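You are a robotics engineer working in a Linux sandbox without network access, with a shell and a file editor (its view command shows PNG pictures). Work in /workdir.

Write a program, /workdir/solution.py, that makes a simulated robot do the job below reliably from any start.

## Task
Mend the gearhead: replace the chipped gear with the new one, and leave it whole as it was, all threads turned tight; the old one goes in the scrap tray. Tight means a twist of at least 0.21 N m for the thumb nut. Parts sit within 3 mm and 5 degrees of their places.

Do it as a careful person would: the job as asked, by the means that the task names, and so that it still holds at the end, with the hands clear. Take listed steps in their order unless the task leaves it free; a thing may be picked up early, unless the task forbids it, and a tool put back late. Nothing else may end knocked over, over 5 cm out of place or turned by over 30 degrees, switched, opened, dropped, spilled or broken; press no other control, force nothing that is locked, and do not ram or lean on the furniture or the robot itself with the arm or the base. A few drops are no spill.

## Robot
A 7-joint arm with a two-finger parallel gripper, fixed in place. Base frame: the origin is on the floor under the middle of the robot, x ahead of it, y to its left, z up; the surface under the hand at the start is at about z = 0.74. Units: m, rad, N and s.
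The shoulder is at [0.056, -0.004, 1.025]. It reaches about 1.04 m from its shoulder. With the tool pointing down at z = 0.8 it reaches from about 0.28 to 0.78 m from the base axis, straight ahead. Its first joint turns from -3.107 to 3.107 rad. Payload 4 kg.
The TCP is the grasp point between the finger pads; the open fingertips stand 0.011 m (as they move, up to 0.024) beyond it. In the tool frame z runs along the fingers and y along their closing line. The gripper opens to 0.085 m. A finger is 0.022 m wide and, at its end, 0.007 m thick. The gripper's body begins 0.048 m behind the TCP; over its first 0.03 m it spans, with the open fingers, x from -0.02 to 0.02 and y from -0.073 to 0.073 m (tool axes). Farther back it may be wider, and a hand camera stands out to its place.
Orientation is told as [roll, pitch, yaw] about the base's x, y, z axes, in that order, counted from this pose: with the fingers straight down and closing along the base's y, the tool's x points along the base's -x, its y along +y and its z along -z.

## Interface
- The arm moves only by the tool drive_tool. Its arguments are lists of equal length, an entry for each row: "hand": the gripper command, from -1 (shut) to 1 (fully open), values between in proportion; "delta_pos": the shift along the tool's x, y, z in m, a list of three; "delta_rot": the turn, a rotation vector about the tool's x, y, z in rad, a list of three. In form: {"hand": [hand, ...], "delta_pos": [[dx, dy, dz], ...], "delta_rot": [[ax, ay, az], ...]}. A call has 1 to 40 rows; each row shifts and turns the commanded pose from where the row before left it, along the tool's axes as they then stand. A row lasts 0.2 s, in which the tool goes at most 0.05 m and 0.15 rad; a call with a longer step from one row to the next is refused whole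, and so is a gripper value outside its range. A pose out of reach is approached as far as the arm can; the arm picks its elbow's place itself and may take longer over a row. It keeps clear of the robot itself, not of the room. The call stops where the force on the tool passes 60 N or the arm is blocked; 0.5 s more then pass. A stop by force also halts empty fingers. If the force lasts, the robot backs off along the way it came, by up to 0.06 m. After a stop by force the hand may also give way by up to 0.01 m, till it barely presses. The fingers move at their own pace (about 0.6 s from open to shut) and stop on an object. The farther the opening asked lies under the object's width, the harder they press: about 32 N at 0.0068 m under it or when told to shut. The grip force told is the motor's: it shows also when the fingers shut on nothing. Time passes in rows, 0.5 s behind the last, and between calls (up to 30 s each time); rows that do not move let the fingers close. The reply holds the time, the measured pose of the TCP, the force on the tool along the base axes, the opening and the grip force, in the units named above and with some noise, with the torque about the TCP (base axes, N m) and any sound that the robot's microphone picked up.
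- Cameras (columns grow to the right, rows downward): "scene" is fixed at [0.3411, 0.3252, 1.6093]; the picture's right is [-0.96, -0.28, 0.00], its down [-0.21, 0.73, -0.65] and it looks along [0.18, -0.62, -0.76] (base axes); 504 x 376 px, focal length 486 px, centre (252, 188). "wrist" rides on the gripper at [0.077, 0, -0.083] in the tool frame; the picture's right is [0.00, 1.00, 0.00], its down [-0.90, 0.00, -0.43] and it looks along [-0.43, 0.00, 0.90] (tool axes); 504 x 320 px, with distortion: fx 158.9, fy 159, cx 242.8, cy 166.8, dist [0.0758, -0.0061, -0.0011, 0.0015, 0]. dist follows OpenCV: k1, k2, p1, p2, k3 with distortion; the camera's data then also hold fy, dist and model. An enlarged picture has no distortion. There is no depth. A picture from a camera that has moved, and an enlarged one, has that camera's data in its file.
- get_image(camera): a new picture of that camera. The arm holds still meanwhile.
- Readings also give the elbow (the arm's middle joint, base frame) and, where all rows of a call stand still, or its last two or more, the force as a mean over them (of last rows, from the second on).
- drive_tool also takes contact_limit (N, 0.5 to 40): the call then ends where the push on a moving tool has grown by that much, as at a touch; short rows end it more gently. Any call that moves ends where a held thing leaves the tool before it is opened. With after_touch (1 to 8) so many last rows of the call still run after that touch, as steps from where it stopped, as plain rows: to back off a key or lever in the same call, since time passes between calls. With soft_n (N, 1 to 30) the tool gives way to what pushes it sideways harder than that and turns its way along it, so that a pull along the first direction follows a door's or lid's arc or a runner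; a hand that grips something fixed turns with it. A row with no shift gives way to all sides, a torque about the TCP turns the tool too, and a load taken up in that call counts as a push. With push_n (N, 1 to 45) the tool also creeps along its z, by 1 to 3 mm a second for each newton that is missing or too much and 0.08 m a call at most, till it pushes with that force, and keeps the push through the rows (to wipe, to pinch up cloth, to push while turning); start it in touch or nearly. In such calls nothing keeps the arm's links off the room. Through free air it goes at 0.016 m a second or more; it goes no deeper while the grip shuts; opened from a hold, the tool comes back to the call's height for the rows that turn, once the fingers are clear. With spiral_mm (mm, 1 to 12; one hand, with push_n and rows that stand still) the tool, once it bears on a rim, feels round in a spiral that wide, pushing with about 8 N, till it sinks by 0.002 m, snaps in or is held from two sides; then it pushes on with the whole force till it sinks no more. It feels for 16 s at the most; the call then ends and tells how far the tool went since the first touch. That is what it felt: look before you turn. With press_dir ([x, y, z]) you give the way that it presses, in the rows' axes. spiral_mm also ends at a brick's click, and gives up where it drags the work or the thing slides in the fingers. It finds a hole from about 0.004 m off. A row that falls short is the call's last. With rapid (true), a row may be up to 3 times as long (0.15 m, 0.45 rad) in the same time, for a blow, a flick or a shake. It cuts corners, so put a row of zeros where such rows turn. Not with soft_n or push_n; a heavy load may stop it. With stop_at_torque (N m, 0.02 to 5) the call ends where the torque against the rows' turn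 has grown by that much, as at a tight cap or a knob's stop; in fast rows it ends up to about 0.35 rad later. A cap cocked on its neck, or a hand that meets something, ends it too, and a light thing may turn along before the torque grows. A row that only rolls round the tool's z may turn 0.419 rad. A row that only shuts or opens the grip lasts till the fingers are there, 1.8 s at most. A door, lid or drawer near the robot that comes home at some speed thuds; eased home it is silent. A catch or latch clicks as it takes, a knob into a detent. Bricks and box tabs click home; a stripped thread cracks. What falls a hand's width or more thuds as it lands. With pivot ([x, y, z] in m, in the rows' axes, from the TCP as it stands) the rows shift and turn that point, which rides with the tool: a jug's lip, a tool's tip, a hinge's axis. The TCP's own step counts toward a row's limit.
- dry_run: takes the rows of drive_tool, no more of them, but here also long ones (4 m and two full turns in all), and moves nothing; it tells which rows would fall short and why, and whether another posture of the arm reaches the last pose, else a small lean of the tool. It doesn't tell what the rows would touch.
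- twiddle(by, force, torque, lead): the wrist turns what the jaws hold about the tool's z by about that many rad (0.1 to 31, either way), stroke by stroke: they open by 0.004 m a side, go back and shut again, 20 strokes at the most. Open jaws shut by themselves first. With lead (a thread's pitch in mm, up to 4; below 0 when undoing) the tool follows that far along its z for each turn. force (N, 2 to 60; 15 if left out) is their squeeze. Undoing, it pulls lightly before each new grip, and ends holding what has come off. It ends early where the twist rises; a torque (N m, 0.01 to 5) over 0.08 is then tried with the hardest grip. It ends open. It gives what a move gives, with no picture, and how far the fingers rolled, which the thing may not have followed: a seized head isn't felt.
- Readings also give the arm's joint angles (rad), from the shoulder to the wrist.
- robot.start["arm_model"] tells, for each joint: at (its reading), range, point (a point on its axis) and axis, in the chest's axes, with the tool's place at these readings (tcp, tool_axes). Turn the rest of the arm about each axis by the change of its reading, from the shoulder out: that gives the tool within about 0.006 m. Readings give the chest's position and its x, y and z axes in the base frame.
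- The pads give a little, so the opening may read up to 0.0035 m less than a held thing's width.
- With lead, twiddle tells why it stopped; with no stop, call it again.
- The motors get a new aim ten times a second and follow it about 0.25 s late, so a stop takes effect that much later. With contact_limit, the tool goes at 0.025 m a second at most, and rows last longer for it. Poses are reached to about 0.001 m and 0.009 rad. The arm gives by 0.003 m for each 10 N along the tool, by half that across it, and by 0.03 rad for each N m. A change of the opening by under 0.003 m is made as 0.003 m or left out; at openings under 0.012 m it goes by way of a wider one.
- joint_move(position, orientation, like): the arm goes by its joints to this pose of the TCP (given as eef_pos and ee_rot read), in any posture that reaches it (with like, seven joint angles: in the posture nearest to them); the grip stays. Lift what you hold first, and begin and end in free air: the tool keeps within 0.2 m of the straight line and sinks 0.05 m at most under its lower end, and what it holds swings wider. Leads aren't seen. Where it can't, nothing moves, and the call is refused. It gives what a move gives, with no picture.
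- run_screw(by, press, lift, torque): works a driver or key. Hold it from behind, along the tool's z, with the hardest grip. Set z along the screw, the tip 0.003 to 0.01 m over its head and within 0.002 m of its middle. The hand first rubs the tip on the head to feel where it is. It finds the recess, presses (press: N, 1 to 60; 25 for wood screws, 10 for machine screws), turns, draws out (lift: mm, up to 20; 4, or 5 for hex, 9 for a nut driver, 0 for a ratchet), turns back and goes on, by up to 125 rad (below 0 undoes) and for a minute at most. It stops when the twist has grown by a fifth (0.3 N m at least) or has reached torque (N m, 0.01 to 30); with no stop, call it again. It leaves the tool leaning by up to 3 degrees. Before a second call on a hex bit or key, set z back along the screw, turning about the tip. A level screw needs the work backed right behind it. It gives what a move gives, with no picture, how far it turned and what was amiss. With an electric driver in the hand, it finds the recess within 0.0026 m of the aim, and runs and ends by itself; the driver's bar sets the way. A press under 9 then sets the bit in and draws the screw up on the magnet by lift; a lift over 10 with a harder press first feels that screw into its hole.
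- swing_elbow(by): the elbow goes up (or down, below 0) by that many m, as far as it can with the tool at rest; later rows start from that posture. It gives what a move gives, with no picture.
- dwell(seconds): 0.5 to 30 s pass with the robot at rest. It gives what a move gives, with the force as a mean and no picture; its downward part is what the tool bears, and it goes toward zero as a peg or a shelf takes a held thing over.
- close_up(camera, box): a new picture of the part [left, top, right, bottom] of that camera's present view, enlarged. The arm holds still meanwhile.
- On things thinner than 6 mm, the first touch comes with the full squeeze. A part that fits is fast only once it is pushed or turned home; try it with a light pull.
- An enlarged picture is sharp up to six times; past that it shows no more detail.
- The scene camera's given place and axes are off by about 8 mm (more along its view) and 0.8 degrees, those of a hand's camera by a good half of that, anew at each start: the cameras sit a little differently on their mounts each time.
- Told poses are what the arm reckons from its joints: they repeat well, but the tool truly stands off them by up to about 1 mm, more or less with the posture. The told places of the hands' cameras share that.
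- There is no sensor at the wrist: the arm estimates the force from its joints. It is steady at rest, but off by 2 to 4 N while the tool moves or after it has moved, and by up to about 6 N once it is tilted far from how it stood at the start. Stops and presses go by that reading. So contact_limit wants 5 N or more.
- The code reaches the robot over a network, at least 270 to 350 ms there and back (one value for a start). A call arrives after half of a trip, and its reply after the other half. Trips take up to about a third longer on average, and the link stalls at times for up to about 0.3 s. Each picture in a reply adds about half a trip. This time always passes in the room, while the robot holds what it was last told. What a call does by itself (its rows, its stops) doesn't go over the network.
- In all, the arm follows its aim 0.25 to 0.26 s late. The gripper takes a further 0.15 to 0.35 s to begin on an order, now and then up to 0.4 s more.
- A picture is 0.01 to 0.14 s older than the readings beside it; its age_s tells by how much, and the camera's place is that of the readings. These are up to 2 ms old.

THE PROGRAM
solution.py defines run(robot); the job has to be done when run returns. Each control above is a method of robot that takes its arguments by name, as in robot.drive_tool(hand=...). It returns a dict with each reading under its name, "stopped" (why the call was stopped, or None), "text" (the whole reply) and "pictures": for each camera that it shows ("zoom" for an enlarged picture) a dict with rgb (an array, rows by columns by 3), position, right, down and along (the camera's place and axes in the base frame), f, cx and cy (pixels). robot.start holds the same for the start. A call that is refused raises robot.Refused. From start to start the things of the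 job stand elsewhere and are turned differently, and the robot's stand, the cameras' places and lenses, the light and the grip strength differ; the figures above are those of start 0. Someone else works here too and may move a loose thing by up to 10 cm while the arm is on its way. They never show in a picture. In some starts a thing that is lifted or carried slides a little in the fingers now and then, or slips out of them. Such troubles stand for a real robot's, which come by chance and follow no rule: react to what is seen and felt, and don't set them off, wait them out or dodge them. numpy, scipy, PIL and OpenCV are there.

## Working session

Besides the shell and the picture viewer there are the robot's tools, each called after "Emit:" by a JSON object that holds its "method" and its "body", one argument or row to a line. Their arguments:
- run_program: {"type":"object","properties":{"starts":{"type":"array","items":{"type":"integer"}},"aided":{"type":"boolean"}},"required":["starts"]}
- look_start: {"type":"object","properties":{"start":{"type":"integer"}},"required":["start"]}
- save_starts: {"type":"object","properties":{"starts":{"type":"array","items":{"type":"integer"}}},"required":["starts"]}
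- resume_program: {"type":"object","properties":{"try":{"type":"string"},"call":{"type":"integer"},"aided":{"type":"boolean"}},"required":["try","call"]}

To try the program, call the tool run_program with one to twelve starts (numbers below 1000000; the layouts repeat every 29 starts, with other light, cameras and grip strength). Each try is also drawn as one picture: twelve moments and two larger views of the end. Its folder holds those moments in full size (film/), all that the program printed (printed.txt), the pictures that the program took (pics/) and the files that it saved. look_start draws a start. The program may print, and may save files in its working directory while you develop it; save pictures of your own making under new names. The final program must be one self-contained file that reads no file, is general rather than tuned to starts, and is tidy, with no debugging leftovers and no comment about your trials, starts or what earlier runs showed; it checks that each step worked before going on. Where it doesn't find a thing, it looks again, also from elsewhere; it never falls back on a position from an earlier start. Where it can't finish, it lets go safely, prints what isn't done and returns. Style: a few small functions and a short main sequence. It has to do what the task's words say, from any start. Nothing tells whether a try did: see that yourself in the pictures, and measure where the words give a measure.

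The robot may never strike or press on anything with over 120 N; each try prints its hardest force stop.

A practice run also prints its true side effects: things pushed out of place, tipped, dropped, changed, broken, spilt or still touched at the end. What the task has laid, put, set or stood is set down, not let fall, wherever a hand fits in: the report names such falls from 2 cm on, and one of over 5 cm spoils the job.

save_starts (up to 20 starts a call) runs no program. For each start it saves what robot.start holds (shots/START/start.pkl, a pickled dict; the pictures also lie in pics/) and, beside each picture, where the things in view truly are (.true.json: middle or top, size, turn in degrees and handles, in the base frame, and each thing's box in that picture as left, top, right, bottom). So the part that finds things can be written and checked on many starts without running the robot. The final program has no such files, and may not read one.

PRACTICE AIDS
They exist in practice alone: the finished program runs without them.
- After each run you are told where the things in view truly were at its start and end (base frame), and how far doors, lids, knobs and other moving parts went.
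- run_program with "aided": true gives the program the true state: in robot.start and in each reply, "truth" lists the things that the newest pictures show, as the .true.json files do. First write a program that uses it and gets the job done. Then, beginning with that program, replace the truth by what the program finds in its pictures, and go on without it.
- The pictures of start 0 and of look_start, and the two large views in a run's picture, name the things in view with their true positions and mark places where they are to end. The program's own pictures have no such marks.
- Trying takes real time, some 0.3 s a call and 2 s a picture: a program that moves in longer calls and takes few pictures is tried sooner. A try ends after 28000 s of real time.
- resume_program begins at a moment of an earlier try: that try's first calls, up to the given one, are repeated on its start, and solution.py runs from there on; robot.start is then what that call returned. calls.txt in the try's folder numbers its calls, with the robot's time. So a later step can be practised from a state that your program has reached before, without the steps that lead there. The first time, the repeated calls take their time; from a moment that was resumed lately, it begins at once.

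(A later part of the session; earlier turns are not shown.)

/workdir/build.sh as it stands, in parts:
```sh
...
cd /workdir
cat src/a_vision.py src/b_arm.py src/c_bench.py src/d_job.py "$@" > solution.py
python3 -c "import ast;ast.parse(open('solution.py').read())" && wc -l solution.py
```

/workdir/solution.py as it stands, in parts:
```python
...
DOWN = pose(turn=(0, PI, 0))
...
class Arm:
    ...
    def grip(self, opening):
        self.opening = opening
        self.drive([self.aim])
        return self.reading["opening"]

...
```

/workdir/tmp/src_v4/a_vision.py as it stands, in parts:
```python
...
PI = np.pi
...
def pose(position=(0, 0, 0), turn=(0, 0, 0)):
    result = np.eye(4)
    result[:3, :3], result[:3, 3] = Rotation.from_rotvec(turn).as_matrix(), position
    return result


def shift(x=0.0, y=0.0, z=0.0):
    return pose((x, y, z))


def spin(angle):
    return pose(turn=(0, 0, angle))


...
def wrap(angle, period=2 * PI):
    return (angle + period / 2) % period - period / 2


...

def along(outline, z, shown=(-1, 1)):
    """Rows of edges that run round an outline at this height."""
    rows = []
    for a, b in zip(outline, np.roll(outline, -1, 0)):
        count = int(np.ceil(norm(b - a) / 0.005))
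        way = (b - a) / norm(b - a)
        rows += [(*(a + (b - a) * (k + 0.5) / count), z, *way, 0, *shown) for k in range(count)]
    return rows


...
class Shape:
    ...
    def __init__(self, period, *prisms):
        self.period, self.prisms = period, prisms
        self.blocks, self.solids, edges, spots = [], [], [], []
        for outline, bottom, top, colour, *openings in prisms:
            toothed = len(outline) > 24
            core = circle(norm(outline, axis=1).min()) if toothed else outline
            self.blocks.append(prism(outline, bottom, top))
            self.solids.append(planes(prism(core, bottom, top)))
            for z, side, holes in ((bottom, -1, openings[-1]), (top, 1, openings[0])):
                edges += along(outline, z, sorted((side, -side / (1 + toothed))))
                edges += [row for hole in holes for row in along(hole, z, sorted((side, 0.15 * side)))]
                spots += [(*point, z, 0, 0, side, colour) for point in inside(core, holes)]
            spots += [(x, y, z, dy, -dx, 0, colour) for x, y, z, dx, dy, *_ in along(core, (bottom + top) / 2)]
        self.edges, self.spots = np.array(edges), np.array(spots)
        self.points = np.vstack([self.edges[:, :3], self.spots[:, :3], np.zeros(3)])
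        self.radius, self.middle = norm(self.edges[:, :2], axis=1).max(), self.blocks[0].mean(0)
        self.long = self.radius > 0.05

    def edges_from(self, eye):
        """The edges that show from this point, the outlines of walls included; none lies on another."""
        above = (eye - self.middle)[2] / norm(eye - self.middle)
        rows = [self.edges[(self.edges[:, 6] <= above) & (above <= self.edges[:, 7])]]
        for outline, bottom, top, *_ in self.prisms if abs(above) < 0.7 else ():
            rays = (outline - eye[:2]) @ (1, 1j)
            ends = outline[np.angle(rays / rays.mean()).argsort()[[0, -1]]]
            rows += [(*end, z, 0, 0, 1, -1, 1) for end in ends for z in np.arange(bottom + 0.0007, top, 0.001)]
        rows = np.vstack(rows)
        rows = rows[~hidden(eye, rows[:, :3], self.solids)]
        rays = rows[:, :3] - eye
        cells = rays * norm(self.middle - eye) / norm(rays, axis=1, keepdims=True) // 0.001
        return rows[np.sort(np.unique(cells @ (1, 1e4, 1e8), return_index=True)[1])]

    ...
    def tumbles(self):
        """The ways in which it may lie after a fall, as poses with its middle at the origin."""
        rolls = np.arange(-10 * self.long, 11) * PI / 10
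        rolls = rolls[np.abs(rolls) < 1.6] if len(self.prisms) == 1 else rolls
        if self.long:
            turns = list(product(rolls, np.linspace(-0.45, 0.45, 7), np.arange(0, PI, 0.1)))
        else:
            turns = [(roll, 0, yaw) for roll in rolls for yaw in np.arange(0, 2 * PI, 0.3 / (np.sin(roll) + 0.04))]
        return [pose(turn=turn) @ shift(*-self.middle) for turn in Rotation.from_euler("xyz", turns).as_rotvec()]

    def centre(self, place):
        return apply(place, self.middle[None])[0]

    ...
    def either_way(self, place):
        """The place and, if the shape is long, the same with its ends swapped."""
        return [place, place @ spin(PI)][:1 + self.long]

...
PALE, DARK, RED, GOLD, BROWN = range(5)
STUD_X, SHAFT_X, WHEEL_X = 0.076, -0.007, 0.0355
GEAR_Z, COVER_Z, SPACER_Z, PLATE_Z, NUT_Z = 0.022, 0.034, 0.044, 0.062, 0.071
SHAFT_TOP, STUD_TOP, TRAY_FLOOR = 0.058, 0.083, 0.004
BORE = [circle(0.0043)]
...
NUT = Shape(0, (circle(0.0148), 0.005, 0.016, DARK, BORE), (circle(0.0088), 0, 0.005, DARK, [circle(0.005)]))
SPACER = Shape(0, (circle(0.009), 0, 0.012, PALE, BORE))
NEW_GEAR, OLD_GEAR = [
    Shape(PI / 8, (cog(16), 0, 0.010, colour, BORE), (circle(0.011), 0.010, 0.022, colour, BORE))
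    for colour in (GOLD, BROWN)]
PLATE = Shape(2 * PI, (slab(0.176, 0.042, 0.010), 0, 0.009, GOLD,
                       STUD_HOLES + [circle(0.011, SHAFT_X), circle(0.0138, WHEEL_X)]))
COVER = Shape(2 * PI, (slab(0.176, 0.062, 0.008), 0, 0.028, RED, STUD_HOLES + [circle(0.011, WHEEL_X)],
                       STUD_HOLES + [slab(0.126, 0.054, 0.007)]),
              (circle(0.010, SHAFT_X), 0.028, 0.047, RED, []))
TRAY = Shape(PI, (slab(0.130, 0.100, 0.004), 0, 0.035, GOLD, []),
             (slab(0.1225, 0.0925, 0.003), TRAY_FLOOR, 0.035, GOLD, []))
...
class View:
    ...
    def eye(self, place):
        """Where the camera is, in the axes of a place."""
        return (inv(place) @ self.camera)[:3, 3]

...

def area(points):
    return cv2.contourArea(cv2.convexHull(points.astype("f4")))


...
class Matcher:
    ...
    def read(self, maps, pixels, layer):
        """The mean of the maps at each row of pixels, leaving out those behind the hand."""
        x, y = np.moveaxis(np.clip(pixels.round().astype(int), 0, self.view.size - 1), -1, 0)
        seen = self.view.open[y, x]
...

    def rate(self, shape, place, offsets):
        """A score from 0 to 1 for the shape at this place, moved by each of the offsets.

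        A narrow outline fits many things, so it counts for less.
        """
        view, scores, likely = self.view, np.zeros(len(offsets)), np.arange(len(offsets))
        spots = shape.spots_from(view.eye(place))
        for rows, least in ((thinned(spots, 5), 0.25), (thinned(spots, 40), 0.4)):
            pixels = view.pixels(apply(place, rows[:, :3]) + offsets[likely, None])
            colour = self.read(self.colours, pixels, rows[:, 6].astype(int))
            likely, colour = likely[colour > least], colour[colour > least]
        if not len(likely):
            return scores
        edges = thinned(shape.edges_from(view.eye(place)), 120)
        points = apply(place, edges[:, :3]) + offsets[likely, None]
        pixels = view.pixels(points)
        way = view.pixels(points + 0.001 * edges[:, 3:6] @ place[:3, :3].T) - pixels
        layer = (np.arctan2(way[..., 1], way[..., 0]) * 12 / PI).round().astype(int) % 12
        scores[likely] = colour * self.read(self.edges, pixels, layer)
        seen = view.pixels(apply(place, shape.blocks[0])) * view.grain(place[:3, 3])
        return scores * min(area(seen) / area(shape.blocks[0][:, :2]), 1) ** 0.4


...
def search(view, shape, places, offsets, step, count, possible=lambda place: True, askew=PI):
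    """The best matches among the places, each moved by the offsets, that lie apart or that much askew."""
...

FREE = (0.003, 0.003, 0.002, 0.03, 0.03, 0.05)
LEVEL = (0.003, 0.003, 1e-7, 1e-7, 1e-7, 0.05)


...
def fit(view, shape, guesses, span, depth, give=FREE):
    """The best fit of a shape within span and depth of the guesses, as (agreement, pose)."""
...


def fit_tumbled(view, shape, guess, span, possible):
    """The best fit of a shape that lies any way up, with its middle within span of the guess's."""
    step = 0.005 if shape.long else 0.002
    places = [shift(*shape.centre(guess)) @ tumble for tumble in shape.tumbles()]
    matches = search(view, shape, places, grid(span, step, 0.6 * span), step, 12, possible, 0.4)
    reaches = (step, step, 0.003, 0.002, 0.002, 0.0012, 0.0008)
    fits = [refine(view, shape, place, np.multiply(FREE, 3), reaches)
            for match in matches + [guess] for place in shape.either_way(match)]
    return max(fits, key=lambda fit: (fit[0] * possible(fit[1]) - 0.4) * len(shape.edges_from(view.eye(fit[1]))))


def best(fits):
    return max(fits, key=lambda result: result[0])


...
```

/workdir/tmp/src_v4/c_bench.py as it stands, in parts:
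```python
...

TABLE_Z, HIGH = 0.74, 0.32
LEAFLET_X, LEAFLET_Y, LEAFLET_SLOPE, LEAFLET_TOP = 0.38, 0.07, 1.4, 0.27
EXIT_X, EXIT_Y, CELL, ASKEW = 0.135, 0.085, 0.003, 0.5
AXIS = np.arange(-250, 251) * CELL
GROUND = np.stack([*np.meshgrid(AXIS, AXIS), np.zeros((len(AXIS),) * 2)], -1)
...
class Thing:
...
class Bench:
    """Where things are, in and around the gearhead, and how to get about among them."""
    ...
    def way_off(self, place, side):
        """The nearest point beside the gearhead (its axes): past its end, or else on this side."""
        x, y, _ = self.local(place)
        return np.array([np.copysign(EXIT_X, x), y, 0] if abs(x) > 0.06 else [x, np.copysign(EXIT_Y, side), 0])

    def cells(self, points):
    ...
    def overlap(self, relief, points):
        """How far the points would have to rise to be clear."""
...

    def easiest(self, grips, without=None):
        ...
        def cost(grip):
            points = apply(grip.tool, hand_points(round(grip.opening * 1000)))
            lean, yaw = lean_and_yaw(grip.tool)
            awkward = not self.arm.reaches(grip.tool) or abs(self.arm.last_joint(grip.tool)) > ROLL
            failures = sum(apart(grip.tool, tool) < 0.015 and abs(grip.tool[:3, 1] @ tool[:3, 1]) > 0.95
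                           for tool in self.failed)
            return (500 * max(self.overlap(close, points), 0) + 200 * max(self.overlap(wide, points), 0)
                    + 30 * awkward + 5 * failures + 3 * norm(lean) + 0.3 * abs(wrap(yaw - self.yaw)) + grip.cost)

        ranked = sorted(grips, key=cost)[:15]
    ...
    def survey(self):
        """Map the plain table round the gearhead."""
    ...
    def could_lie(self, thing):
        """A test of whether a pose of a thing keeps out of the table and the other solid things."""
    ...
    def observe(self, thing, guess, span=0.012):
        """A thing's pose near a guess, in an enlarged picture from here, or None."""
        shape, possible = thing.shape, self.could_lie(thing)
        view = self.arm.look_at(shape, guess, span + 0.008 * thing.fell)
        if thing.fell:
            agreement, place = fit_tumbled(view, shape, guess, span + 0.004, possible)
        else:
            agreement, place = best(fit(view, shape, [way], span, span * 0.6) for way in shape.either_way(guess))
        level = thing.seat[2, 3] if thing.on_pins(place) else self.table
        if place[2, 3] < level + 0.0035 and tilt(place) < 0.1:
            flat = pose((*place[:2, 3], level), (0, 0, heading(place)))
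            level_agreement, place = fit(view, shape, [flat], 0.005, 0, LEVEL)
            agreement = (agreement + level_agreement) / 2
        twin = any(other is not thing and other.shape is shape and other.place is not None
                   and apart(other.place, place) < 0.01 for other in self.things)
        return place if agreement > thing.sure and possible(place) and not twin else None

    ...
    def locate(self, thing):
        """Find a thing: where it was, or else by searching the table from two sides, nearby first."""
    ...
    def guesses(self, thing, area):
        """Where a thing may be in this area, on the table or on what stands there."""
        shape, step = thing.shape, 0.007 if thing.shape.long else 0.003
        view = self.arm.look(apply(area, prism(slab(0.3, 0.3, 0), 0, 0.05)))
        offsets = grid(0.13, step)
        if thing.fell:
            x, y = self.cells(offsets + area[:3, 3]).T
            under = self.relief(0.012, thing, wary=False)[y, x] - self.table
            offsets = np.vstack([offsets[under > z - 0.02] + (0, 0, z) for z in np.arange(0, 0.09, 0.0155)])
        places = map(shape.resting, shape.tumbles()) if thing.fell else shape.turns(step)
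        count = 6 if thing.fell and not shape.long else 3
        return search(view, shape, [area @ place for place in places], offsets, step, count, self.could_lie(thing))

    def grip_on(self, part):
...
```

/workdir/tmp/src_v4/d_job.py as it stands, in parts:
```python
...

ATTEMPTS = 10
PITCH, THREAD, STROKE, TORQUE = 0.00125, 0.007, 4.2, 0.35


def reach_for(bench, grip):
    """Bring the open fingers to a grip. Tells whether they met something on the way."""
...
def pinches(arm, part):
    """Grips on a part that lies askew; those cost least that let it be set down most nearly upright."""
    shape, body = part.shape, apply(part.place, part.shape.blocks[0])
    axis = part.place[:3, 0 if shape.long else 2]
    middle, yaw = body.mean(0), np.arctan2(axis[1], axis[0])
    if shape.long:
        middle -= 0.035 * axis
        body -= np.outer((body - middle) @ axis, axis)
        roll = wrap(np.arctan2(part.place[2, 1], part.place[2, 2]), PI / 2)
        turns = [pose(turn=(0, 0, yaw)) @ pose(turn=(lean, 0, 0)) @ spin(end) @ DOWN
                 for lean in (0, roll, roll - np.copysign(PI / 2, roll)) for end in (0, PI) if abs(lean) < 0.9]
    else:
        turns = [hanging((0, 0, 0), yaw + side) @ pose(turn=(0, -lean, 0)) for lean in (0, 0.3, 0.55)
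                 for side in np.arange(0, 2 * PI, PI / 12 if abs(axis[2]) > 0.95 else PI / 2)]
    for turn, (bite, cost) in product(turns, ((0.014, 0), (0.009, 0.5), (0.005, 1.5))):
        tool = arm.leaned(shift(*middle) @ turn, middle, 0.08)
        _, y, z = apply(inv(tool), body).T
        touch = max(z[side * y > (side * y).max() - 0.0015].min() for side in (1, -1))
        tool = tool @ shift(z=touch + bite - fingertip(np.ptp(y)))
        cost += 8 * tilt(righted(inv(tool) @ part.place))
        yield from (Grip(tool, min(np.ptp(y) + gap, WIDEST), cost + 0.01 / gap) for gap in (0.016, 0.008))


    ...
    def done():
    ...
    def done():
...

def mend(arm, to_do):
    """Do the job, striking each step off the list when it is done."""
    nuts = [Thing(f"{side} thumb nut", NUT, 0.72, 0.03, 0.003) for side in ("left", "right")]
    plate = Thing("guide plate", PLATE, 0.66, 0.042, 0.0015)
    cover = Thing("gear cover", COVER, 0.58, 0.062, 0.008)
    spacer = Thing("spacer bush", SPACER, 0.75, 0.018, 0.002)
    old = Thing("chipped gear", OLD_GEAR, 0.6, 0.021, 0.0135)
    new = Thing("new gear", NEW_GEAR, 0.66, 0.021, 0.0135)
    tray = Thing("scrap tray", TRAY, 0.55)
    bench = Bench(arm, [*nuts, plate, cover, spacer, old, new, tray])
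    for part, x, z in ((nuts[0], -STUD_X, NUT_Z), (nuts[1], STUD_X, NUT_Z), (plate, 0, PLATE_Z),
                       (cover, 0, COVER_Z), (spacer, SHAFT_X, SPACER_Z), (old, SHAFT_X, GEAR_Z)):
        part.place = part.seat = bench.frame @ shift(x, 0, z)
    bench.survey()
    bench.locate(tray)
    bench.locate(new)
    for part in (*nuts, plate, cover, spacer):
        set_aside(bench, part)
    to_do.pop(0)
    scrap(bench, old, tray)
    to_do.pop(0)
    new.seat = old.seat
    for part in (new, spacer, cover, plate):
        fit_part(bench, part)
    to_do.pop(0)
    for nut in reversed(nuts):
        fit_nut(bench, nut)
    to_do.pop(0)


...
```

```bash
cd /workdir && python3 - <<'EOF'
def edit(p, pairs):
    s=open(p).read()
    for a,b in pairs:
        assert s.count(a)==1,(p,a,s.count(a))
        s=s.replace(a,b)
    open(p,'w').write(s)

edit('src/a_vision.py',[
('''def along(outline, z, shown=(-1, 1)):''','''def round_about(outline, z, shown=(-1, 1)):'''),
('''edges += along(outline, z, sorted''','''edges += round_about(outline, z, sorted'''),
('''for row in along(hole, z, sorted''','''for row in round_about(hole, z, sorted'''),
('''            spots += [(x, y, z, dy, -dx, 0, colour) for x, y, z, dx, dy, *_ in along(core, (bottom + top) / 2)]
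''','''            wall = round_about(core, (bottom + top) / 2)
            spots += [(x, y, z, dy, -dx, 0, colour) for x, y, z, dx, dy, *_ in wall]
'''),
('''            rows += [(*end, z, 0, 0, 1, -1, 1) for end in ends for z in np.arange(bottom + 0.0007, top, 0.001)]
''','''            heights = np.arange(bottom + 0.0007, top, 0.001)
            rows += [(*end, z, 0, 0, 1, -1, 1) for end in ends for z in heights]
'''),
('''            turns = [(roll, 0, yaw) for roll in rolls for yaw in np.arange(0, 2 * PI, 0.3 / (np.sin(roll) + 0.04))]
        return [pose(turn=turn) @ shift(*-self.middle) for turn in Rotation.from_euler("xyz", turns).as_rotvec()]
''','''            turns = [(roll, 0, yaw) for roll in rolls
                     for yaw in np.arange(0, 2 * PI, 0.3 / (np.sin(roll) + 0.04))]
        turns = Rotation.from_euler("xyz", turns).as_rotvec()
        return [pose(turn=turn) @ shift(*-self.middle) for turn in turns]
'''),
('''    step = 0.005 if shape.long else 0.002
    places = [shift(*shape.centre(guess))''','''    def evidence(result):
        agreement, place = result
        return (agreement * possible(place) - 0.4) * len(shape.edges_from(view.eye(place)))

    step = 0.005 if shape.long else 0.002
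    places = [shift(*shape.centre(guess))'''),
('''    return max(fits, key=lambda fit: (fit[0] * possible(fit[1]) - 0.4) * len(shape.edges_from(view.eye(fit[1]))))
''','''    return max(fits, key=evidence)
'''),
('''def area(points):''','''def hull_area(points):'''),
('''min(area(seen) / area(shape.blocks[0][:, :2]), 1)''','''min(hull_area(seen) / hull_area(shape.blocks[0][:, :2]), 1)'''),
('''STUD_X, SHAFT_X, WHEEL_X = 0.076, -0.007, 0.0355
GEAR_Z, COVER_Z, SPACER_Z, PLATE_Z, NUT_Z = 0.022, 0.034, 0.044, 0.062, 0.071
''','''STUD_X, SHAFT_X, WHEEL_X = 0.076, -0.007, 0.0355                                # along the gearhead
GEAR_Z, COVER_Z, SPACER_Z, PLATE_Z, NUT_Z = 0.022, 0.034, 0.044, 0.062, 0.071   # heights of the seats
'''),
('''FREE = (0.003, 0.003, 0.002, 0.03, 0.03, 0.05)
LEVEL = (0.003, 0.003, 1e-7, 1e-7, 1e-7, 0.05)
''','''FREE = (0.003, 0.003, 0.002, 0.03, 0.03, 0.05)      # the give of a pose that may move any way
LEVEL = (0.003, 0.003, 1e-7, 1e-7, 1e-7, 0.05)      # and of one that keeps its height and its tilt
'''),
])
edit('src/c_bench.py',[
('''TABLE_Z, HIGH = 0.74, 0.32
LEAFLET_X, LEAFLET_Y, LEAFLET_SLOPE, LEAFLET_TOP = 0.38, 0.07, 1.4, 0.27
EXIT_X, EXIT_Y, CELL, ASKEW = 0.135, 0.085, 0.003, 0.5
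''','''TABLE_Z, HIGH = 0.74, 0.32      # about where the table is, and the hand's height over it for a wide look
EXIT_X, EXIT_Y = 0.135, 0.085   # how far from the gearhead's middle a part is clear of it
ASKEW = 0.5                     # the tilt past which a part has fallen over
CELL = 0.003                    # of the maps of the table
LEAFLET_X, LEAFLET_Y = 0.38, 0.07           # the room behind the gearhead where the leaflet may stand
LEAFLET_SLOPE, LEAFLET_TOP = 1.4, 0.27
'''),
('''        return np.array([np.copysign(EXIT_X, x), y, 0] if abs(x) > 0.06 else [x, np.copysign(EXIT_Y, side), 0])
''','''        if abs(x) > 0.06:
            return np.array([np.copysign(EXIT_X, x), y, 0])
        return np.array([x, np.copysign(EXIT_Y, side), 0])
'''),
('''            return (500 * max(self.overlap(close, points), 0) + 200 * max(self.overlap(wide, points), 0)
                    + 30 * awkward + 5 * failures + 3 * norm(lean) + 0.3 * abs(wrap(yaw - self.yaw)) + grip.cost)
''','''            crowded = 500 * max(self.overlap(close, points), 0) + 200 * max(self.overlap(wide, points), 0)
            unusual = 3 * norm(lean) + 0.3 * abs(wrap(yaw - self.yaw))
            return grip.cost + crowded + 30 * awkward + 5 * failures + unusual
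'''),
('''            agreement, place = best(fit(view, shape, [way], span, span * 0.6) for way in shape.either_way(guess))
''','''            ways = shape.either_way(guess)
            agreement, place = best(fit(view, shape, [way], span, span * 0.6) for way in ways)
'''),
('''        places = map(shape.resting, shape.tumbles()) if thing.fell else shape.turns(step)
        count = 6 if thing.fell and not shape.long else 3
        return search(view, shape, [area @ place for place in places], offsets, step, count, self.could_lie(thing))
''','''        ways = map(shape.resting, shape.tumbles()) if thing.fell else shape.turns(step)
        count = 6 if thing.fell and not shape.long else 3
        return search(view, shape, [area @ way for way in ways], offsets, step, count, self.could_lie(thing))
'''),
])
s=open('src/d_job.py').read()
old=s[s.index("def mend(arm, to_do):"):s.index("    for part in (*nuts, plate, cover, spacer):\n        set_aside")]
new='''def set_up(arm):
    """Find the gearhead, the tray and the new gear."""
    bench = Bench(arm, [Thing("left thumb nut", NUT, sure=0.72, width=0.03, tips=0.003),
                        Thing("right thumb nut", NUT, sure=0.72, width=0.03, tips=0.003),
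                        Thing("guide plate", PLATE, sure=0.66, width=0.042, tips=0.0015),
                        Thing("gear cover", COVER, sure=0.58, width=0.062, tips=0.008),
                        Thing("spacer bush", SPACER, sure=0.75, width=0.018, tips=0.002),
                        Thing("chipped gear", OLD_GEAR, sure=0.6, width=0.021, tips=0.0135),
                        Thing("new gear", NEW_GEAR, sure=0.66, width=0.021, tips=0.0135),
                        Thing("scrap tray", TRAY, sure=0.55)])
    *built_in, new, tray = bench.things
    seats = ((-STUD_X, NUT_Z), (STUD_X, NUT_Z), (0, PLATE_Z), (0, COVER_Z),
             (SHAFT_X, SPACER_Z), (SHAFT_X, GEAR_Z))
    for part, (x, z) in zip(built_in, seats):
        part.place = part.seat = bench.frame @ shift(x, 0, z)
    bench.survey()
    bench.locate(tray)
    bench.locate(new)
    return bench


def mend(arm, to_do):
    """Do the job, striking each step off the list when it is done."""
    bench = set_up(arm)
    *nuts, plate, cover, spacer, old, new, tray = bench.things
'''
edit('src/d_job.py',[(old,new),
('''ATTEMPTS = 10
PITCH, THREAD, STROKE, TORQUE = 0.00125, 0.007, 4.2, 0.35
''','''ATTEMPTS = 10
PITCH, THREAD = 0.00125, 0.007  # the studs' thread, and the length of it that a nut runs on
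STROKE = 4.2                    # one turn of the wrist with a nut
TORQUE = 0.35                   # well over the 0.21 N m that count as tight
'''),
('''        turns = [pose(turn=(0, 0, yaw)) @ pose(turn=(lean, 0, 0)) @ spin(end) @ DOWN
                 for lean in (0, roll, roll - np.copysign(PI / 2, roll)) for end in (0, PI) if abs(lean) < 0.9]
''','''        leans = [lean for lean in (0, roll, roll - np.copysign(PI / 2, roll)) if abs(lean) < 0.9]
        turns = [spin(yaw) @ pose(turn=(lean, 0, 0)) @ spin(end) @ DOWN for lean in leans for end in (0, PI)]
'''),
])
EOF
./build.sh; awk 'length>110' solution.py; grep -n -i -E "truth|debug|trial|start [0-9]|open\(|pickle|imwrite" solution.py; grep -n "\balong(\|\barea(" solution.py src/*.py *.py | head; export OMP_NUM_THREADS=1; timeout 500 python3 t7.py 40 | tail -12
```

```text
1364 solution.py
rings.py:10:                for r in Shape.along(o,z,0):
thumb nut 9 old min/mean 0.87 0.97 new 0.87 0.96
guide plate 7 old min/mean 0.81 0.87 new 0.82 0.88
chipped gear 4 old min/mean 0.80 0.82 new 0.80 0.82
spacer bush 4 old min/mean 0.91 0.96 new 0.91 0.97
gear cover 7 old min/mean 0.72 0.81 new 0.72 0.81
new gear 8 old min/mean 0.88 0.95 new 0.88 0.96
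scrap tray 1 old min/mean 0.73 0.73 new 0.72 0.72
```

Emit:
{"method": "run_program", "body": {
  "starts": [292,295,302],
  "aided": false
}}

```text
start 292: the program ran to its end; ended at 1064 s after 489 calls; force stops 0; side effects: none; picture: runs/021_start292/film.png
truly, at the start (base frame, m): dressing wheel middle [0.48, -0.115, 0.778], turned -80.0 degrees; new gear middle [0.488, -0.279, 0.751], turned -16.0 degrees; gear cover middle [0.48, -0.08, 0.798], turned -90.0 degrees; guide plate middle [0.48, -0.08, 0.806], turned -90.0 degrees; thumb nut middle [0.48, -0.004, 0.819], turned -90.0 degrees; thumb nut middle [0.48, -0.156, 0.819], turned -90.0 degrees; scrap tray top [0.331, -0.138, 0.744], turned -143.0 degrees
truly, at the end (base frame, m): dressing wheel middle [0.48, -0.115, 0.778], turned -80.0 degrees; gear cover middle [0.481, -0.08, 0.798], turned -90.0 degrees; guide plate middle [0.481, -0.081, 0.806], turned -90.0 degrees; thumb nut middle [0.48, -0.004, 0.819], turned -133.0 degrees; thumb nut middle [0.48, -0.156, 0.819], turned 101.0 degrees; chipped gear middle [0.33, -0.139, 0.755], turned -98.0 degrees; scrap tray top [0.331, -0.138, 0.744], turned -143.0 degrees; scrap tray middle [0.331, -0.138, 0.757], turned -143.0 degrees; leaflet middle [0.765, -0.192, 0.873], turned -81.0 degrees
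The right thumb nut: it slipped out of the fingers.
The gearhead is mended.

start 295: the program ran to its end; ended at 1121 s after 508 calls; force stops 0; side effects: none; picture: runs/021_start295/film.png
truly, at the start (base frame, m): new gear middle [0.091, -0.669, 0.751], turned 35.0 degrees; gear cover middle [0.354, -0.537, 0.798], turned -135.0 degrees; guide plate middle [0.354, -0.537, 0.806], turned -135.0 degrees; thumb nut middle [0.407, -0.484, 0.819], turned -135.0 degrees; thumb nut middle [0.3, -0.591, 0.819], turned -135.0 degrees; scrap tray top [0.138, -0.817, 0.744], turned -112.0 degrees
truly, at the end (base frame, m): dressing wheel middle [0.329, -0.562, 0.778], turned -125.0 degrees; gear cover middle [0.354, -0.538, 0.798], turned -135.0 degrees; guide plate middle [0.354, -0.538, 0.806], turned -135.0 degrees; thumb nut middle [0.407, -0.484, 0.819], turned -35.0 degrees; thumb nut middle [0.3, -0.591, 0.819], turned -141.0 degrees; chipped gear middle [0.136, -0.818, 0.755], turned -90.0 degrees; scrap tray top [0.138, -0.817, 0.744], turned -112.0 degrees; leaflet middle [0.541, -0.712, 0.873], turned -142.0 degrees
The gearhead is mended.

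start 302: the program ran to its end; ended at 1126 s after 483 calls; force stops 0; side effects: none; picture: runs/021_start302/film.png
truly, at the start (base frame, m): new gear middle [0.239, -0.575, 0.751], turned -152.0 degrees; gear cover middle [0.354, -0.608, 0.798], turned -135.0 degrees; guide plate middle [0.354, -0.608, 0.806], turned -135.0 degrees; thumb nut middle [0.407, -0.554, 0.819], turned -135.0 degrees; thumb nut middle [0.3, -0.662, 0.819], turned -135.0 degrees; scrap tray top [0.21, -0.825, 0.744], turned 8.0 degrees
truly, at the end (base frame, m): dressing wheel middle [0.329, -0.633, 0.778], turned -125.0 degrees; gear cover middle [0.354, -0.609, 0.798], turned -135.0 degrees; guide plate middle [0.353, -0.609, 0.806], turned -135.0 degrees; thumb nut middle [0.407, -0.554, 0.819], turned -21.0 degrees; thumb nut middle [0.3, -0.662, 0.819], turned 6.0 degrees; chipped gear middle [0.206, -0.816, 0.755], turned -83.0 degrees; scrap tray top [0.21, -0.825, 0.744], turned 8.0 degrees; leaflet middle [0.58, -0.652, 0.873], turned -138.0 degrees; scrap tray middle [0.21, -0.825, 0.757], turned 8.0 degrees
The gearhead is mended.
```

Emit:
{"method": "run_program", "body": {
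  "starts": [15,16,17,18,19,20,21,22,23,24,25,26],
  "aided": false
}}

```text
start 15: the program ran to its end; ended at 1104 s after 499 calls; force stops 0; side effects: none; picture: runs/022_start15/film.png
truly, at the start (base frame, m): new gear middle [0.445, -0.556, 0.751], turned 75.0 degrees; gear cover middle [0.58, -0.18, 0.798], turned -90.0 degrees; guide plate middle [0.58, -0.18, 0.806], turned -90.0 degrees; thumb nut middle [0.58, -0.104, 0.819], turned -90.0 degrees; thumb nut middle [0.58, -0.256, 0.819], turned -90.0 degrees; scrap tray top [0.604, -0.432, 0.744], turned -119.0 degrees; scrap tray middle [0.604, -0.432, 0.757], turned -119.0 degrees
truly, at the end (base frame, m): dressing wheel middle [0.58, -0.215, 0.778], turned -80.0 degrees; gear cover middle [0.581, -0.18, 0.798], turned -90.0 degrees; guide plate middle [0.581, -0.179, 0.806], turned -90.0 degrees; thumb nut middle [0.58, -0.104, 0.819], turned 2.0 degrees; thumb nut middle [0.58, -0.256, 0.819], turned 37.0 degrees; chipped gear middle [0.604, -0.432, 0.755], turned -96.0 degrees; scrap tray top [0.604, -0.432, 0.744], turned -119.0 degrees; leaflet middle [0.777, -0.105, 0.873], turned -74.0 degrees; scrap tray middle [0.604, -0.432, 0.757], turned -119.0 degrees
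The gearhead is mended.

start 16: the program ran to its end; ended at 1102 s after 504 calls; force stops 0; side effects: none; picture: runs/022_start16/film.png
truly, at the start (base frame, m): new gear middle [0.125, -0.544, 0.751], turned 90.0 degrees; gear cover middle [0.283, -0.396, 0.798], turned -135.0 degrees; guide plate middle [0.283, -0.396, 0.806], turned -135.0 degrees; thumb nut middle [0.337, -0.342, 0.819], turned -135.0 degrees; thumb nut middle [0.229, -0.45, 0.819], turned -135.0 degrees; scrap tray top [0.123, -0.358, 0.744], turned -46.0 degrees; scrap tray middle [0.123, -0.358, 0.757], turned -46.0 degrees
truly, at the end (base frame, m): dressing wheel middle [0.258, -0.421, 0.778], turned -125.0 degrees; gear cover middle [0.283, -0.397, 0.798], turned -135.0 degrees; guide plate middle [0.283, -0.397, 0.806], turned -135.0 degrees; thumb nut middle [0.337, -0.342, 0.819], turned 171.0 degrees; thumb nut middle [0.229, -0.45, 0.819], turned -20.0 degrees; chipped gear middle [0.122, -0.358, 0.755], turned -136.0 degrees; scrap tray top [0.123, -0.358, 0.744], turned -46.0 degrees; scrap tray middle [0.123, -0.358, 0.757], turned -46.0 degrees; leaflet middle [0.355, -0.652, 0.873], turned -122.0 degrees
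The gear cover: it slipped out of the fingers.
The gearhead is mended.

start 17: the program ran to its end; ended at 1083 s after 483 calls; force stops 0; side effects: none; picture: runs/022_start17/film.png
truly, at the start (base frame, m): dressing wheel middle [0.364, -0.527, 0.778], turned -125.0 degrees; new gear middle [0.285, -0.654, 0.751], turned 137.0 degrees; gear cover middle [0.389, -0.502, 0.798], turned -135.0 degrees; guide plate middle [0.389, -0.502, 0.806], turned -135.0 degrees; thumb nut middle [0.443, -0.448, 0.819], turned -135.0 degrees; thumb nut middle [0.335, -0.556, 0.819], turned -135.0 degrees; scrap tray top [0.15, -0.566, 0.744], turned -50.0 degrees; scrap tray middle [0.15, -0.566, 0.757], turned -50.0 degrees
truly, at the end (base frame, m): dressing wheel middle [0.364, -0.527, 0.778], turned -125.0 degrees; gear cover middle [0.389, -0.502, 0.798], turned -135.0 degrees; guide plate middle [0.389, -0.503, 0.806], turned -135.0 degrees; thumb nut middle [0.443, -0.448, 0.819], turned 73.0 degrees; thumb nut middle [0.335, -0.556, 0.819], turned -25.0 degrees; chipped gear middle [0.149, -0.566, 0.755], turned -140.0 degrees; scrap tray top [0.15, -0.566, 0.744], turned -50.0 degrees; leaflet middle [0.551, -0.661, 0.873], turned -134.0 degrees; scrap tray middle [0.15, -0.566, 0.757], turned -50.0 degrees
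The gearhead is mended.

start 18: the program ran to its end; ended at 1130 s after 513 calls; force stops 0; side effects: none; picture: runs/022_start18/film.png
truly, at the start (base frame, m): new gear middle [0.491, -0.597, 0.751], turned 177.0 degrees; gear cover middle [0.58, -0.23, 0.798], turned -90.0 degrees; guide plate middle [0.58, -0.23, 0.806], turned -90.0 degrees; thumb nut middle [0.58, -0.154, 0.819], turned -90.0 degrees; thumb nut middle [0.58, -0.306, 0.819], turned -90.0 degrees; scrap tray top [0.536, -0.425, 0.744], turned -79.0 degrees
truly, at the end (base frame, m): dressing wheel middle [0.58, -0.265, 0.778], turned -80.0 degrees; gear cover middle [0.58, -0.231, 0.798], turned -90.0 degrees; guide plate middle [0.58, -0.231, 0.806], turned -90.0 degrees; thumb nut middle [0.58, -0.154, 0.819], turned 24.0 degrees; thumb nut middle [0.58, -0.306, 0.819], turned -92.0 degrees; chipped gear middle [0.535, -0.426, 0.755], turned -79.0 degrees; scrap tray top [0.536, -0.425, 0.744], turned -79.0 degrees; leaflet middle [0.832, -0.176, 0.873], turned -83.0 degrees; scrap tray middle [0.536, -0.425, 0.757], turned -79.0 degrees
The chipped gear: it slipped out of the fingers.
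The gearhead is mended.

start 19: the program ran to its end; ended at 1121 s after 500 calls; force stops 0; side effects: none; picture: runs/022_start19/film.png
truly, at the start (base frame, m): new gear middle [0.029, -0.597, 0.751], turned 43.0 degrees; gear cover middle [0.283, -0.537, 0.798], turned -135.0 degrees; guide plate middle [0.283, -0.537, 0.806], turned -135.0 degrees; thumb nut middle [0.337, -0.484, 0.819], turned -135.0 degrees; thumb nut middle [0.229, -0.591, 0.819], turned -135.0 degrees; scrap tray top [0.146, -0.738, 0.744], turned -162.0 degrees
truly, at the end (base frame, m): dressing wheel middle [0.258, -0.562, 0.778], turned -125.0 degrees; gear cover middle [0.283, -0.538, 0.798], turned -135.0 degrees; guide plate middle [0.282, -0.538, 0.806], turned -135.0 degrees; thumb nut middle [0.337, -0.484, 0.819], turned -25.0 degrees; thumb nut middle [0.229, -0.591, 0.819], turned -132.0 degrees; chipped gear middle [0.146, -0.738, 0.755], turned -95.0 degrees; scrap tray top [0.146, -0.738, 0.744], turned -162.0 degrees; leaflet middle [0.53, -0.657, 0.873], turned -138.0 degrees; scrap tray middle [0.146, -0.738, 0.757], turned -162.0 degrees
The gear cover: it slipped out of the fingers.
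The gearhead is mended.

start 20: the program ran to its end; ended at 1070 s after 509 calls; force stops 0; side effects: none; picture: runs/022_start20/film.png
truly, at the start (base frame, m): dressing wheel middle [0.48, -0.115, 0.778], turned -80.0 degrees; new gear middle [0.357, -0.399, 0.751], turned -48.0 degrees; gear cover middle [0.48, -0.08, 0.798], turned -90.0 degrees; guide plate middle [0.48, -0.08, 0.806], turned -90.0 degrees; thumb nut middle [0.48, -0.004, 0.819], turned -90.0 degrees; thumb nut middle [0.48, -0.156, 0.819], turned -90.0 degrees; scrap tray top [0.547, -0.428, 0.744], turned -66.0 degrees; leaflet middle [0.66, 0.049, 0.873], turned -85.0 degrees
truly, at the end (base frame, m): dressing wheel middle [0.48, -0.115, 0.778], turned -80.0 degrees; gear cover middle [0.481, -0.08, 0.798], turned -90.0 degrees; guide plate middle [0.48, -0.081, 0.806], turned -90.0 degrees; thumb nut middle [0.48, -0.004, 0.819], turned -14.0 degrees; thumb nut middle [0.48, -0.156, 0.819], turned 18.0 degrees; chipped gear middle [0.546, -0.429, 0.755], turned -88.0 degrees; scrap tray top [0.547, -0.428, 0.744], turned -66.0 degrees; leaflet middle [0.66, 0.049, 0.873], turned -85.0 degrees
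The gearhead is mended.

start 21: the program ran to its end; ended at 1082 s after 513 calls; force stops 0; side effects: none; picture: runs/022_start21/film.png
truly, at the start (base frame, m): dressing wheel middle [0.329, -0.421, 0.778], turned -125.0 degrees; new gear middle [0.057, -0.526, 0.751], turned 80.0 degrees; gear cover middle [0.354, -0.396, 0.798], turned -135.0 degrees; guide plate middle [0.354, -0.396, 0.806], turned -135.0 degrees; thumb nut middle [0.407, -0.342, 0.819], turned -135.0 degrees; thumb nut middle [0.3, -0.45, 0.819], turned -135.0 degrees; scrap tray top [0.115, -0.64, 0.744], turned -119.0 degrees; scrap tray middle [0.115, -0.64, 0.757], turned -119.0 degrees
truly, at the end (base frame, m): dressing wheel middle [0.329, -0.421, 0.778], turned -127.0 degrees; gear cover middle [0.354, -0.396, 0.798], turned -135.0 degrees; guide plate middle [0.353, -0.397, 0.806], turned -135.0 degrees; thumb nut middle [0.407, -0.342, 0.819], turned -178.0 degrees; thumb nut middle [0.3, -0.45, 0.819], turned -22.0 degrees; leaflet middle [0.486, -0.636, 0.873], turned -120.0 degrees
The spacer bush: it slipped out of the fingers.
The gearhead is mended.

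start 22: the program ran to its end; ended at 1072 s after 486 calls; force stops 0; side effects: none; picture: runs/022_start22/film.png
truly, at the start (base frame, m): dressing wheel middle [0.258, -0.491, 0.778], turned -125.0 degrees; new gear middle [0.082, -0.602, 0.751], turned -109.0 degrees; gear cover middle [0.283, -0.467, 0.798], turned -135.0 degrees; guide plate middle [0.283, -0.467, 0.806], turned -135.0 degrees; thumb nut middle [0.337, -0.413, 0.819], turned -135.0 degrees; thumb nut middle [0.229, -0.52, 0.819], turned -135.0 degrees; scrap tray top [0.085, -0.421, 0.744], turned -131.0 degrees; leaflet middle [0.424, -0.615, 0.873], turned -117.0 degrees
truly, at the end (base frame, m): dressing wheel middle [0.258, -0.491, 0.778], turned -125.0 degrees; gear cover middle [0.283, -0.467, 0.798], turned -135.0 degrees; guide plate middle [0.283, -0.468, 0.806], turned -135.0 degrees; thumb nut middle [0.337, -0.413, 0.819], turned -167.0 degrees; thumb nut middle [0.229, -0.52, 0.819], turned -27.0 degrees; chipped gear middle [0.083, -0.421, 0.755], turned -131.0 degrees; scrap tray top [0.085, -0.421, 0.744], turned -131.0 degrees; leaflet middle [0.424, -0.615, 0.873], turned -117.0 degrees; scrap tray middle [0.085, -0.421, 0.757], turned -131.0 degrees
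The gearhead is mended.

start 23: the program ran to its end; ended at 1192 s after 511 calls; force stops 0; side effects: none; picture: runs/022_start23/film.png
truly, at the start (base frame, m): new gear middle [0.593, -0.404, 0.751], turned 156.0 degrees; gear cover middle [0.68, -0.23, 0.798], turned -90.0 degrees; guide plate middle [0.68, -0.23, 0.806], turned -90.0 degrees; thumb nut middle [0.68, -0.154, 0.819], turned -90.0 degrees; thumb nut middle [0.68, -0.306, 0.819], turned -90.0 degrees; scrap tray top [0.587, -0.575, 0.744], turned -84.0 degrees
truly, at the end (base frame, m): dressing wheel middle [0.68, -0.265, 0.778], turned -80.0 degrees; gear cover middle [0.68, -0.23, 0.798], turned -90.0 degrees; guide plate middle [0.681, -0.23, 0.806], turned -90.0 degrees; thumb nut middle [0.68, -0.154, 0.819], turned -113.0 degrees; thumb nut middle [0.68, -0.306, 0.819], turned 50.0 degrees; chipped gear middle [0.583, -0.573, 0.755], turned -40.0 degrees; scrap tray top [0.587, -0.575, 0.744], turned -84.0 degrees; leaflet middle [0.92, -0.287, 0.873], turned -93.0 degrees
The spacer bush: it slipped out of the fingers.
The gearhead is mended.

start 24: the program ran to its end; ended at 1035 s after 483 calls; force stops 0; side effects: none; picture: runs/022_start24/film.png
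truly, at the start (base frame, m): dressing wheel middle [0.364, -0.527, 0.778], turned -125.0 degrees; new gear middle [0.25, -0.426, 0.751], turned -101.0 degrees; gear cover middle [0.389, -0.502, 0.798], turned -135.0 degrees; guide plate middle [0.389, -0.502, 0.806], turned -135.0 degrees; thumb nut middle [0.443, -0.448, 0.819], turned -135.0 degrees; thumb nut middle [0.335, -0.556, 0.819], turned -135.0 degrees; scrap tray top [0.233, -0.631, 0.744], turned 139.0 degrees
truly, at the end (base frame, m): dressing wheel middle [0.364, -0.527, 0.778], turned -125.0 degrees; gear cover middle [0.39, -0.502, 0.798], turned -135.0 degrees; guide plate middle [0.389, -0.502, 0.806], turned -135.0 degrees; thumb nut middle [0.443, -0.448, 0.819], turned -40.0 degrees; thumb nut middle [0.335, -0.556, 0.819], turned -29.0 degrees; chipped gear middle [0.231, -0.63, 0.755], turned -131.0 degrees; scrap tray top [0.233, -0.632, 0.744], turned 139.0 degrees; leaflet middle [0.538, -0.653, 0.873], turned -132.0 degrees; scrap tray middle [0.233, -0.632, 0.757], turned 139.0 degrees
The gearhead is mended.

start 25: the program ran to its end; ended at 1175 s after 533 calls; force stops 0; side effects: none; picture: runs/022_start25/film.png
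truly, at the start (base frame, m): new gear middle [0.247, -0.731, 0.751], turned -154.0 degrees; gear cover middle [0.247, -0.573, 0.798], turned -135.0 degrees; guide plate middle [0.247, -0.573, 0.806], turned -135.0 degrees; thumb nut middle [0.301, -0.519, 0.819], turned -135.0 degrees; thumb nut middle [0.194, -0.626, 0.819], turned -135.0 degrees; scrap tray top [0.055, -0.744, 0.744], turned -41.0 degrees
truly, at the end (base frame, m): dressing wheel middle [0.223, -0.598, 0.778], turned -125.0 degrees; gear cover middle [0.248, -0.573, 0.798], turned -135.0 degrees; guide plate middle [0.247, -0.574, 0.806], turned -135.0 degrees; thumb nut middle [0.301, -0.519, 0.819], turned -161.0 degrees; thumb nut middle [0.194, -0.626, 0.819], turned 12.0 degrees; chipped gear middle [0.054, -0.746, 0.755], turned -86.0 degrees; scrap tray top [0.055, -0.744, 0.744], turned -41.0 degrees; scrap tray middle [0.055, -0.744, 0.757], turned -41.0 degrees; leaflet middle [0.394, -0.882, 0.873], turned -131.0 degrees
The new gear: it slipped out of the fingers.
The new gear: it slipped out of the fingers.
The gearhead is mended.

start 26: the program ran to its end; ended at 1136 s after 500 calls; force stops 0; side effects: none; picture: runs/022_start26/film.png
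truly, at the start (base frame, m): dressing wheel middle [0.329, -0.633, 0.778], turned -125.0 degrees; new gear middle [0.206, -0.547, 0.751], turned 161.0 degrees; gear cover middle [0.354, -0.608, 0.798], turned -135.0 degrees; guide plate middle [0.354, -0.608, 0.806], turned -135.0 degrees; thumb nut middle [0.407, -0.554, 0.819], turned -135.0 degrees; thumb nut middle [0.3, -0.662, 0.819], turned -135.0 degrees; scrap tray top [0.151, -0.771, 0.744], turned -173.0 degrees
truly, at the end (base frame, m): dressing wheel middle [0.329, -0.633, 0.778], turned -124.0 degrees; gear cover middle [0.354, -0.608, 0.798], turned -135.0 degrees; guide plate middle [0.353, -0.608, 0.806], turned -135.0 degrees; thumb nut middle [0.407, -0.554, 0.819], turned -154.0 degrees; thumb nut middle [0.3, -0.662, 0.819], turned -71.0 degrees; chipped gear middle [0.15, -0.768, 0.755], turned -83.0 degrees; scrap tray top [0.151, -0.771, 0.744], turned -173.0 degrees; leaflet middle [0.553, -0.793, 0.873], turned -127.0 degrees; scrap tray middle [0.151, -0.771, 0.757], turned -173.0 degrees
The gearhead is mended.
```

View /workdir/runs/022_start21/film.png

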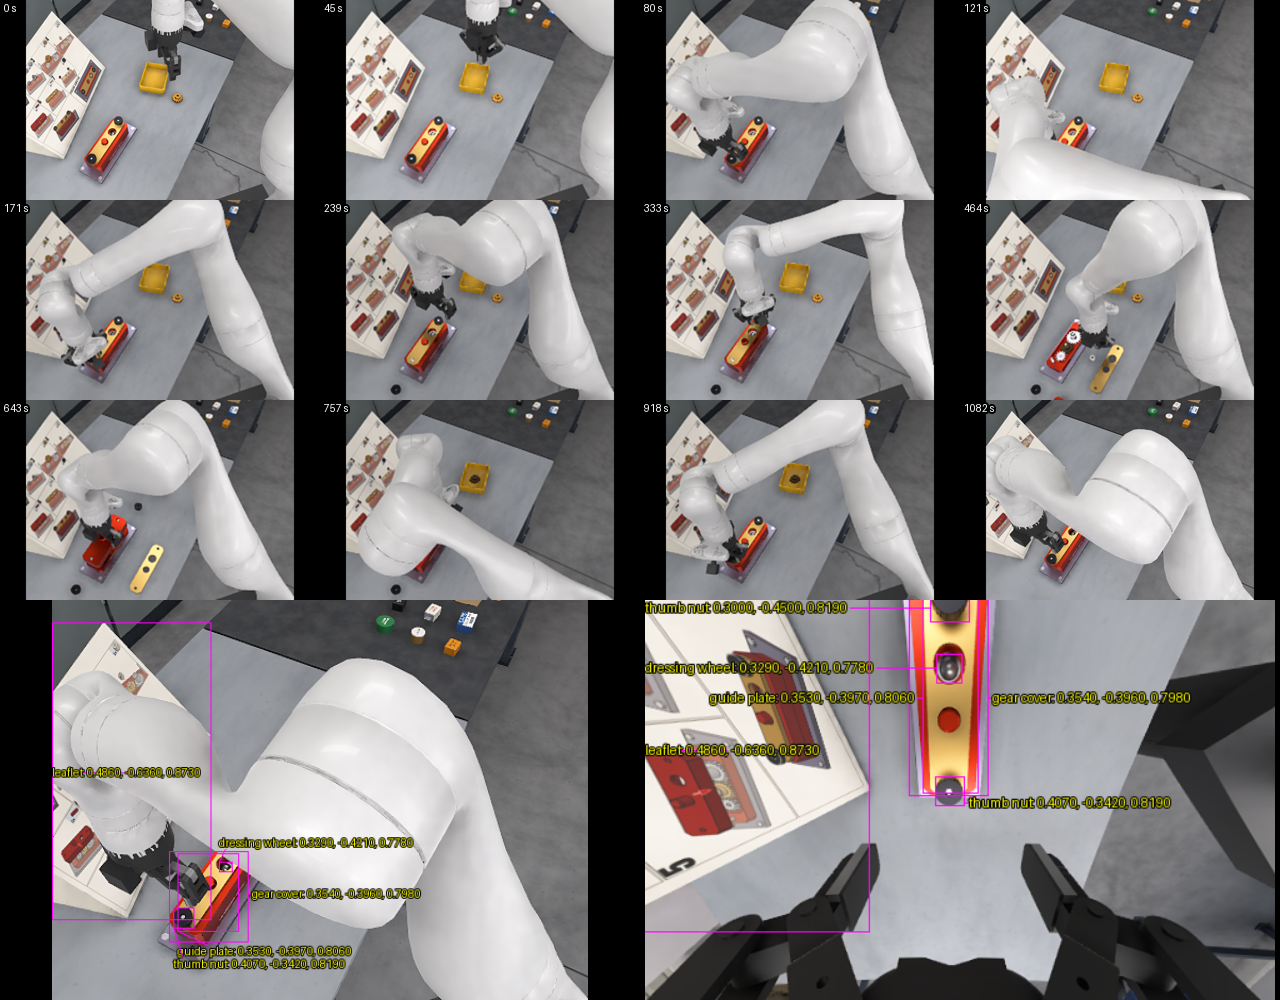

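```bash
cd /workdir; ls runs/022_start21 runs/022_start21/film; ls runs/022_start21/pics | wc -l; tail -14 runs/022_start21/calls.txt | cut -c1-260; echo; for d in runs/02[12]_*; do echo $d $(grep -c twiddle $d/calls.txt); done
```

```text
runs/022_start21:
calls.txt
film
film.png
pics
printed.txt
solution.py

runs/022_start21/film:
00_0s.png
01_45s.png
02_80s.png
03_121s.png
04_171s.png
05_239s.png
06_333s.png
07_464s.png
08_643s.png
09_757s.png
10_918s.png
11_1082s.png
158
500 1005.5 s drive_tool
501 1010.1 s drive_tool
502 1011.9 s drive_tool
503 1016.3 s drive_tool
504 1017.3 s drive_tool
505 1019.2 s drive_tool
506 1062.6 s twiddle
507 1075.0 s twiddle
508 1076.4 s drive_tool
509 1076.8 s dry_run
510 1078.4 s drive_tool
511 1080.1 s drive_tool
512 1080.4 s close_up
513 1082.2 s drive_tool

runs/021_start292 4
runs/021_start295 4
runs/021_start302 4
runs/022_start15 5
runs/022_start16 4
runs/022_start17 5
runs/022_start18 5
runs/022_start19 5
runs/022_start20 4
runs/022_start21 4
runs/022_start22 4
runs/022_start23 4
runs/022_start24 4
runs/022_start25 4
runs/022_start26 6
```

Emit:
{"method": "run_program", "body": {
  "starts": [27,28],
  "aided": false
}}

```text
start 27: the program ran to its end; ended at 1179 s after 523 calls; force stops 0; side effects: none; picture: runs/023_start27/film.png
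truly, at the start (base frame, m): dressing wheel middle [0.258, -0.562, 0.778], turned -125.0 degrees; new gear middle [0.311, -0.637, 0.751], turned -137.0 degrees; gear cover middle [0.283, -0.537, 0.798], turned -135.0 degrees; guide plate middle [0.283, -0.537, 0.806], turned -135.0 degrees; thumb nut middle [0.337, -0.484, 0.819], turned -135.0 degrees; thumb nut middle [0.229, -0.591, 0.819], turned -135.0 degrees; scrap tray top [-0.011, -0.649, 0.744], turned -81.0 degrees
truly, at the end (base frame, m): dressing wheel middle [0.258, -0.562, 0.778], turned -125.0 degrees; gear cover middle [0.283, -0.538, 0.798], turned -135.0 degrees; guide plate middle [0.283, -0.538, 0.806], turned -135.0 degrees; thumb nut middle [0.337, -0.484, 0.819], turned -27.0 degrees; thumb nut middle [0.229, -0.591, 0.819], turned -16.0 degrees; chipped gear middle [-0.012, -0.65, 0.755], turned -126.0 degrees; scrap tray top [-0.011, -0.649, 0.744], turned -81.0 degrees; leaflet middle [0.471, -0.784, 0.873], turned -129.0 degrees; scrap tray middle [-0.011, -0.649, 0.757], turned -81.0 degrees
The guide plate: it slipped out of the fingers.
The guide plate: it turned or slid away as the fingers shut.
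The gearhead is mended.

start 28: the program ran to its end; ended at 1469 s after 555 calls; force stops 0; side effects: none; picture: runs/023_start28/film.png
truly, at the start (base frame, m): new gear middle [0.091, -0.616, 0.751], turned -166.0 degrees; gear cover middle [0.318, -0.643, 0.798], turned -135.0 degrees; guide plate middle [0.318, -0.643, 0.806], turned -135.0 degrees; thumb nut middle [0.372, -0.59, 0.819], turned -135.0 degrees; thumb nut middle [0.264, -0.697, 0.819], turned -135.0 degrees; scrap tray top [0.065, -0.798, 0.744], turned -165.0 degrees
truly, at the end (base frame, m): dressing wheel middle [0.293, -0.668, 0.778], turned -125.0 degrees; gear cover middle [0.318, -0.644, 0.798], turned -135.0 degrees; guide plate middle [0.319, -0.643, 0.806], turned -135.0 degrees; thumb nut middle [0.372, -0.59, 0.819], turned -91.0 degrees; thumb nut middle [0.264, -0.697, 0.819], turned 15.0 degrees; leaflet middle [0.502, -0.846, 0.873], turned -122.0 degrees
The left thumb nut: it slipped out of the fingers.
The left thumb nut: it slipped out of the fingers.
The gearhead is mended.
```

```bash
cd /workdir && ls runs/022_start21/pics | head -6; cat $(ls runs/022_start21/pics/*.json | sed -n 40p); ls runs | tail -3
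```

```text
000_scene.json
000_scene.png
000_wrist.json
000_wrist.png
002_zoom.json
002_zoom.png
{"position": [0.2975, -0.4495, 0.8825], "right": [-0.7071, 0.7071, -0.002], "down": [0.6375, 0.6388, 0.4307], "along": [0.3059, 0.3033, -0.9025], "f": 176.2, "cx": 251.2, "cy": 170.6, "age_s": 0.022}022_start26
023_start27
023_start28
```

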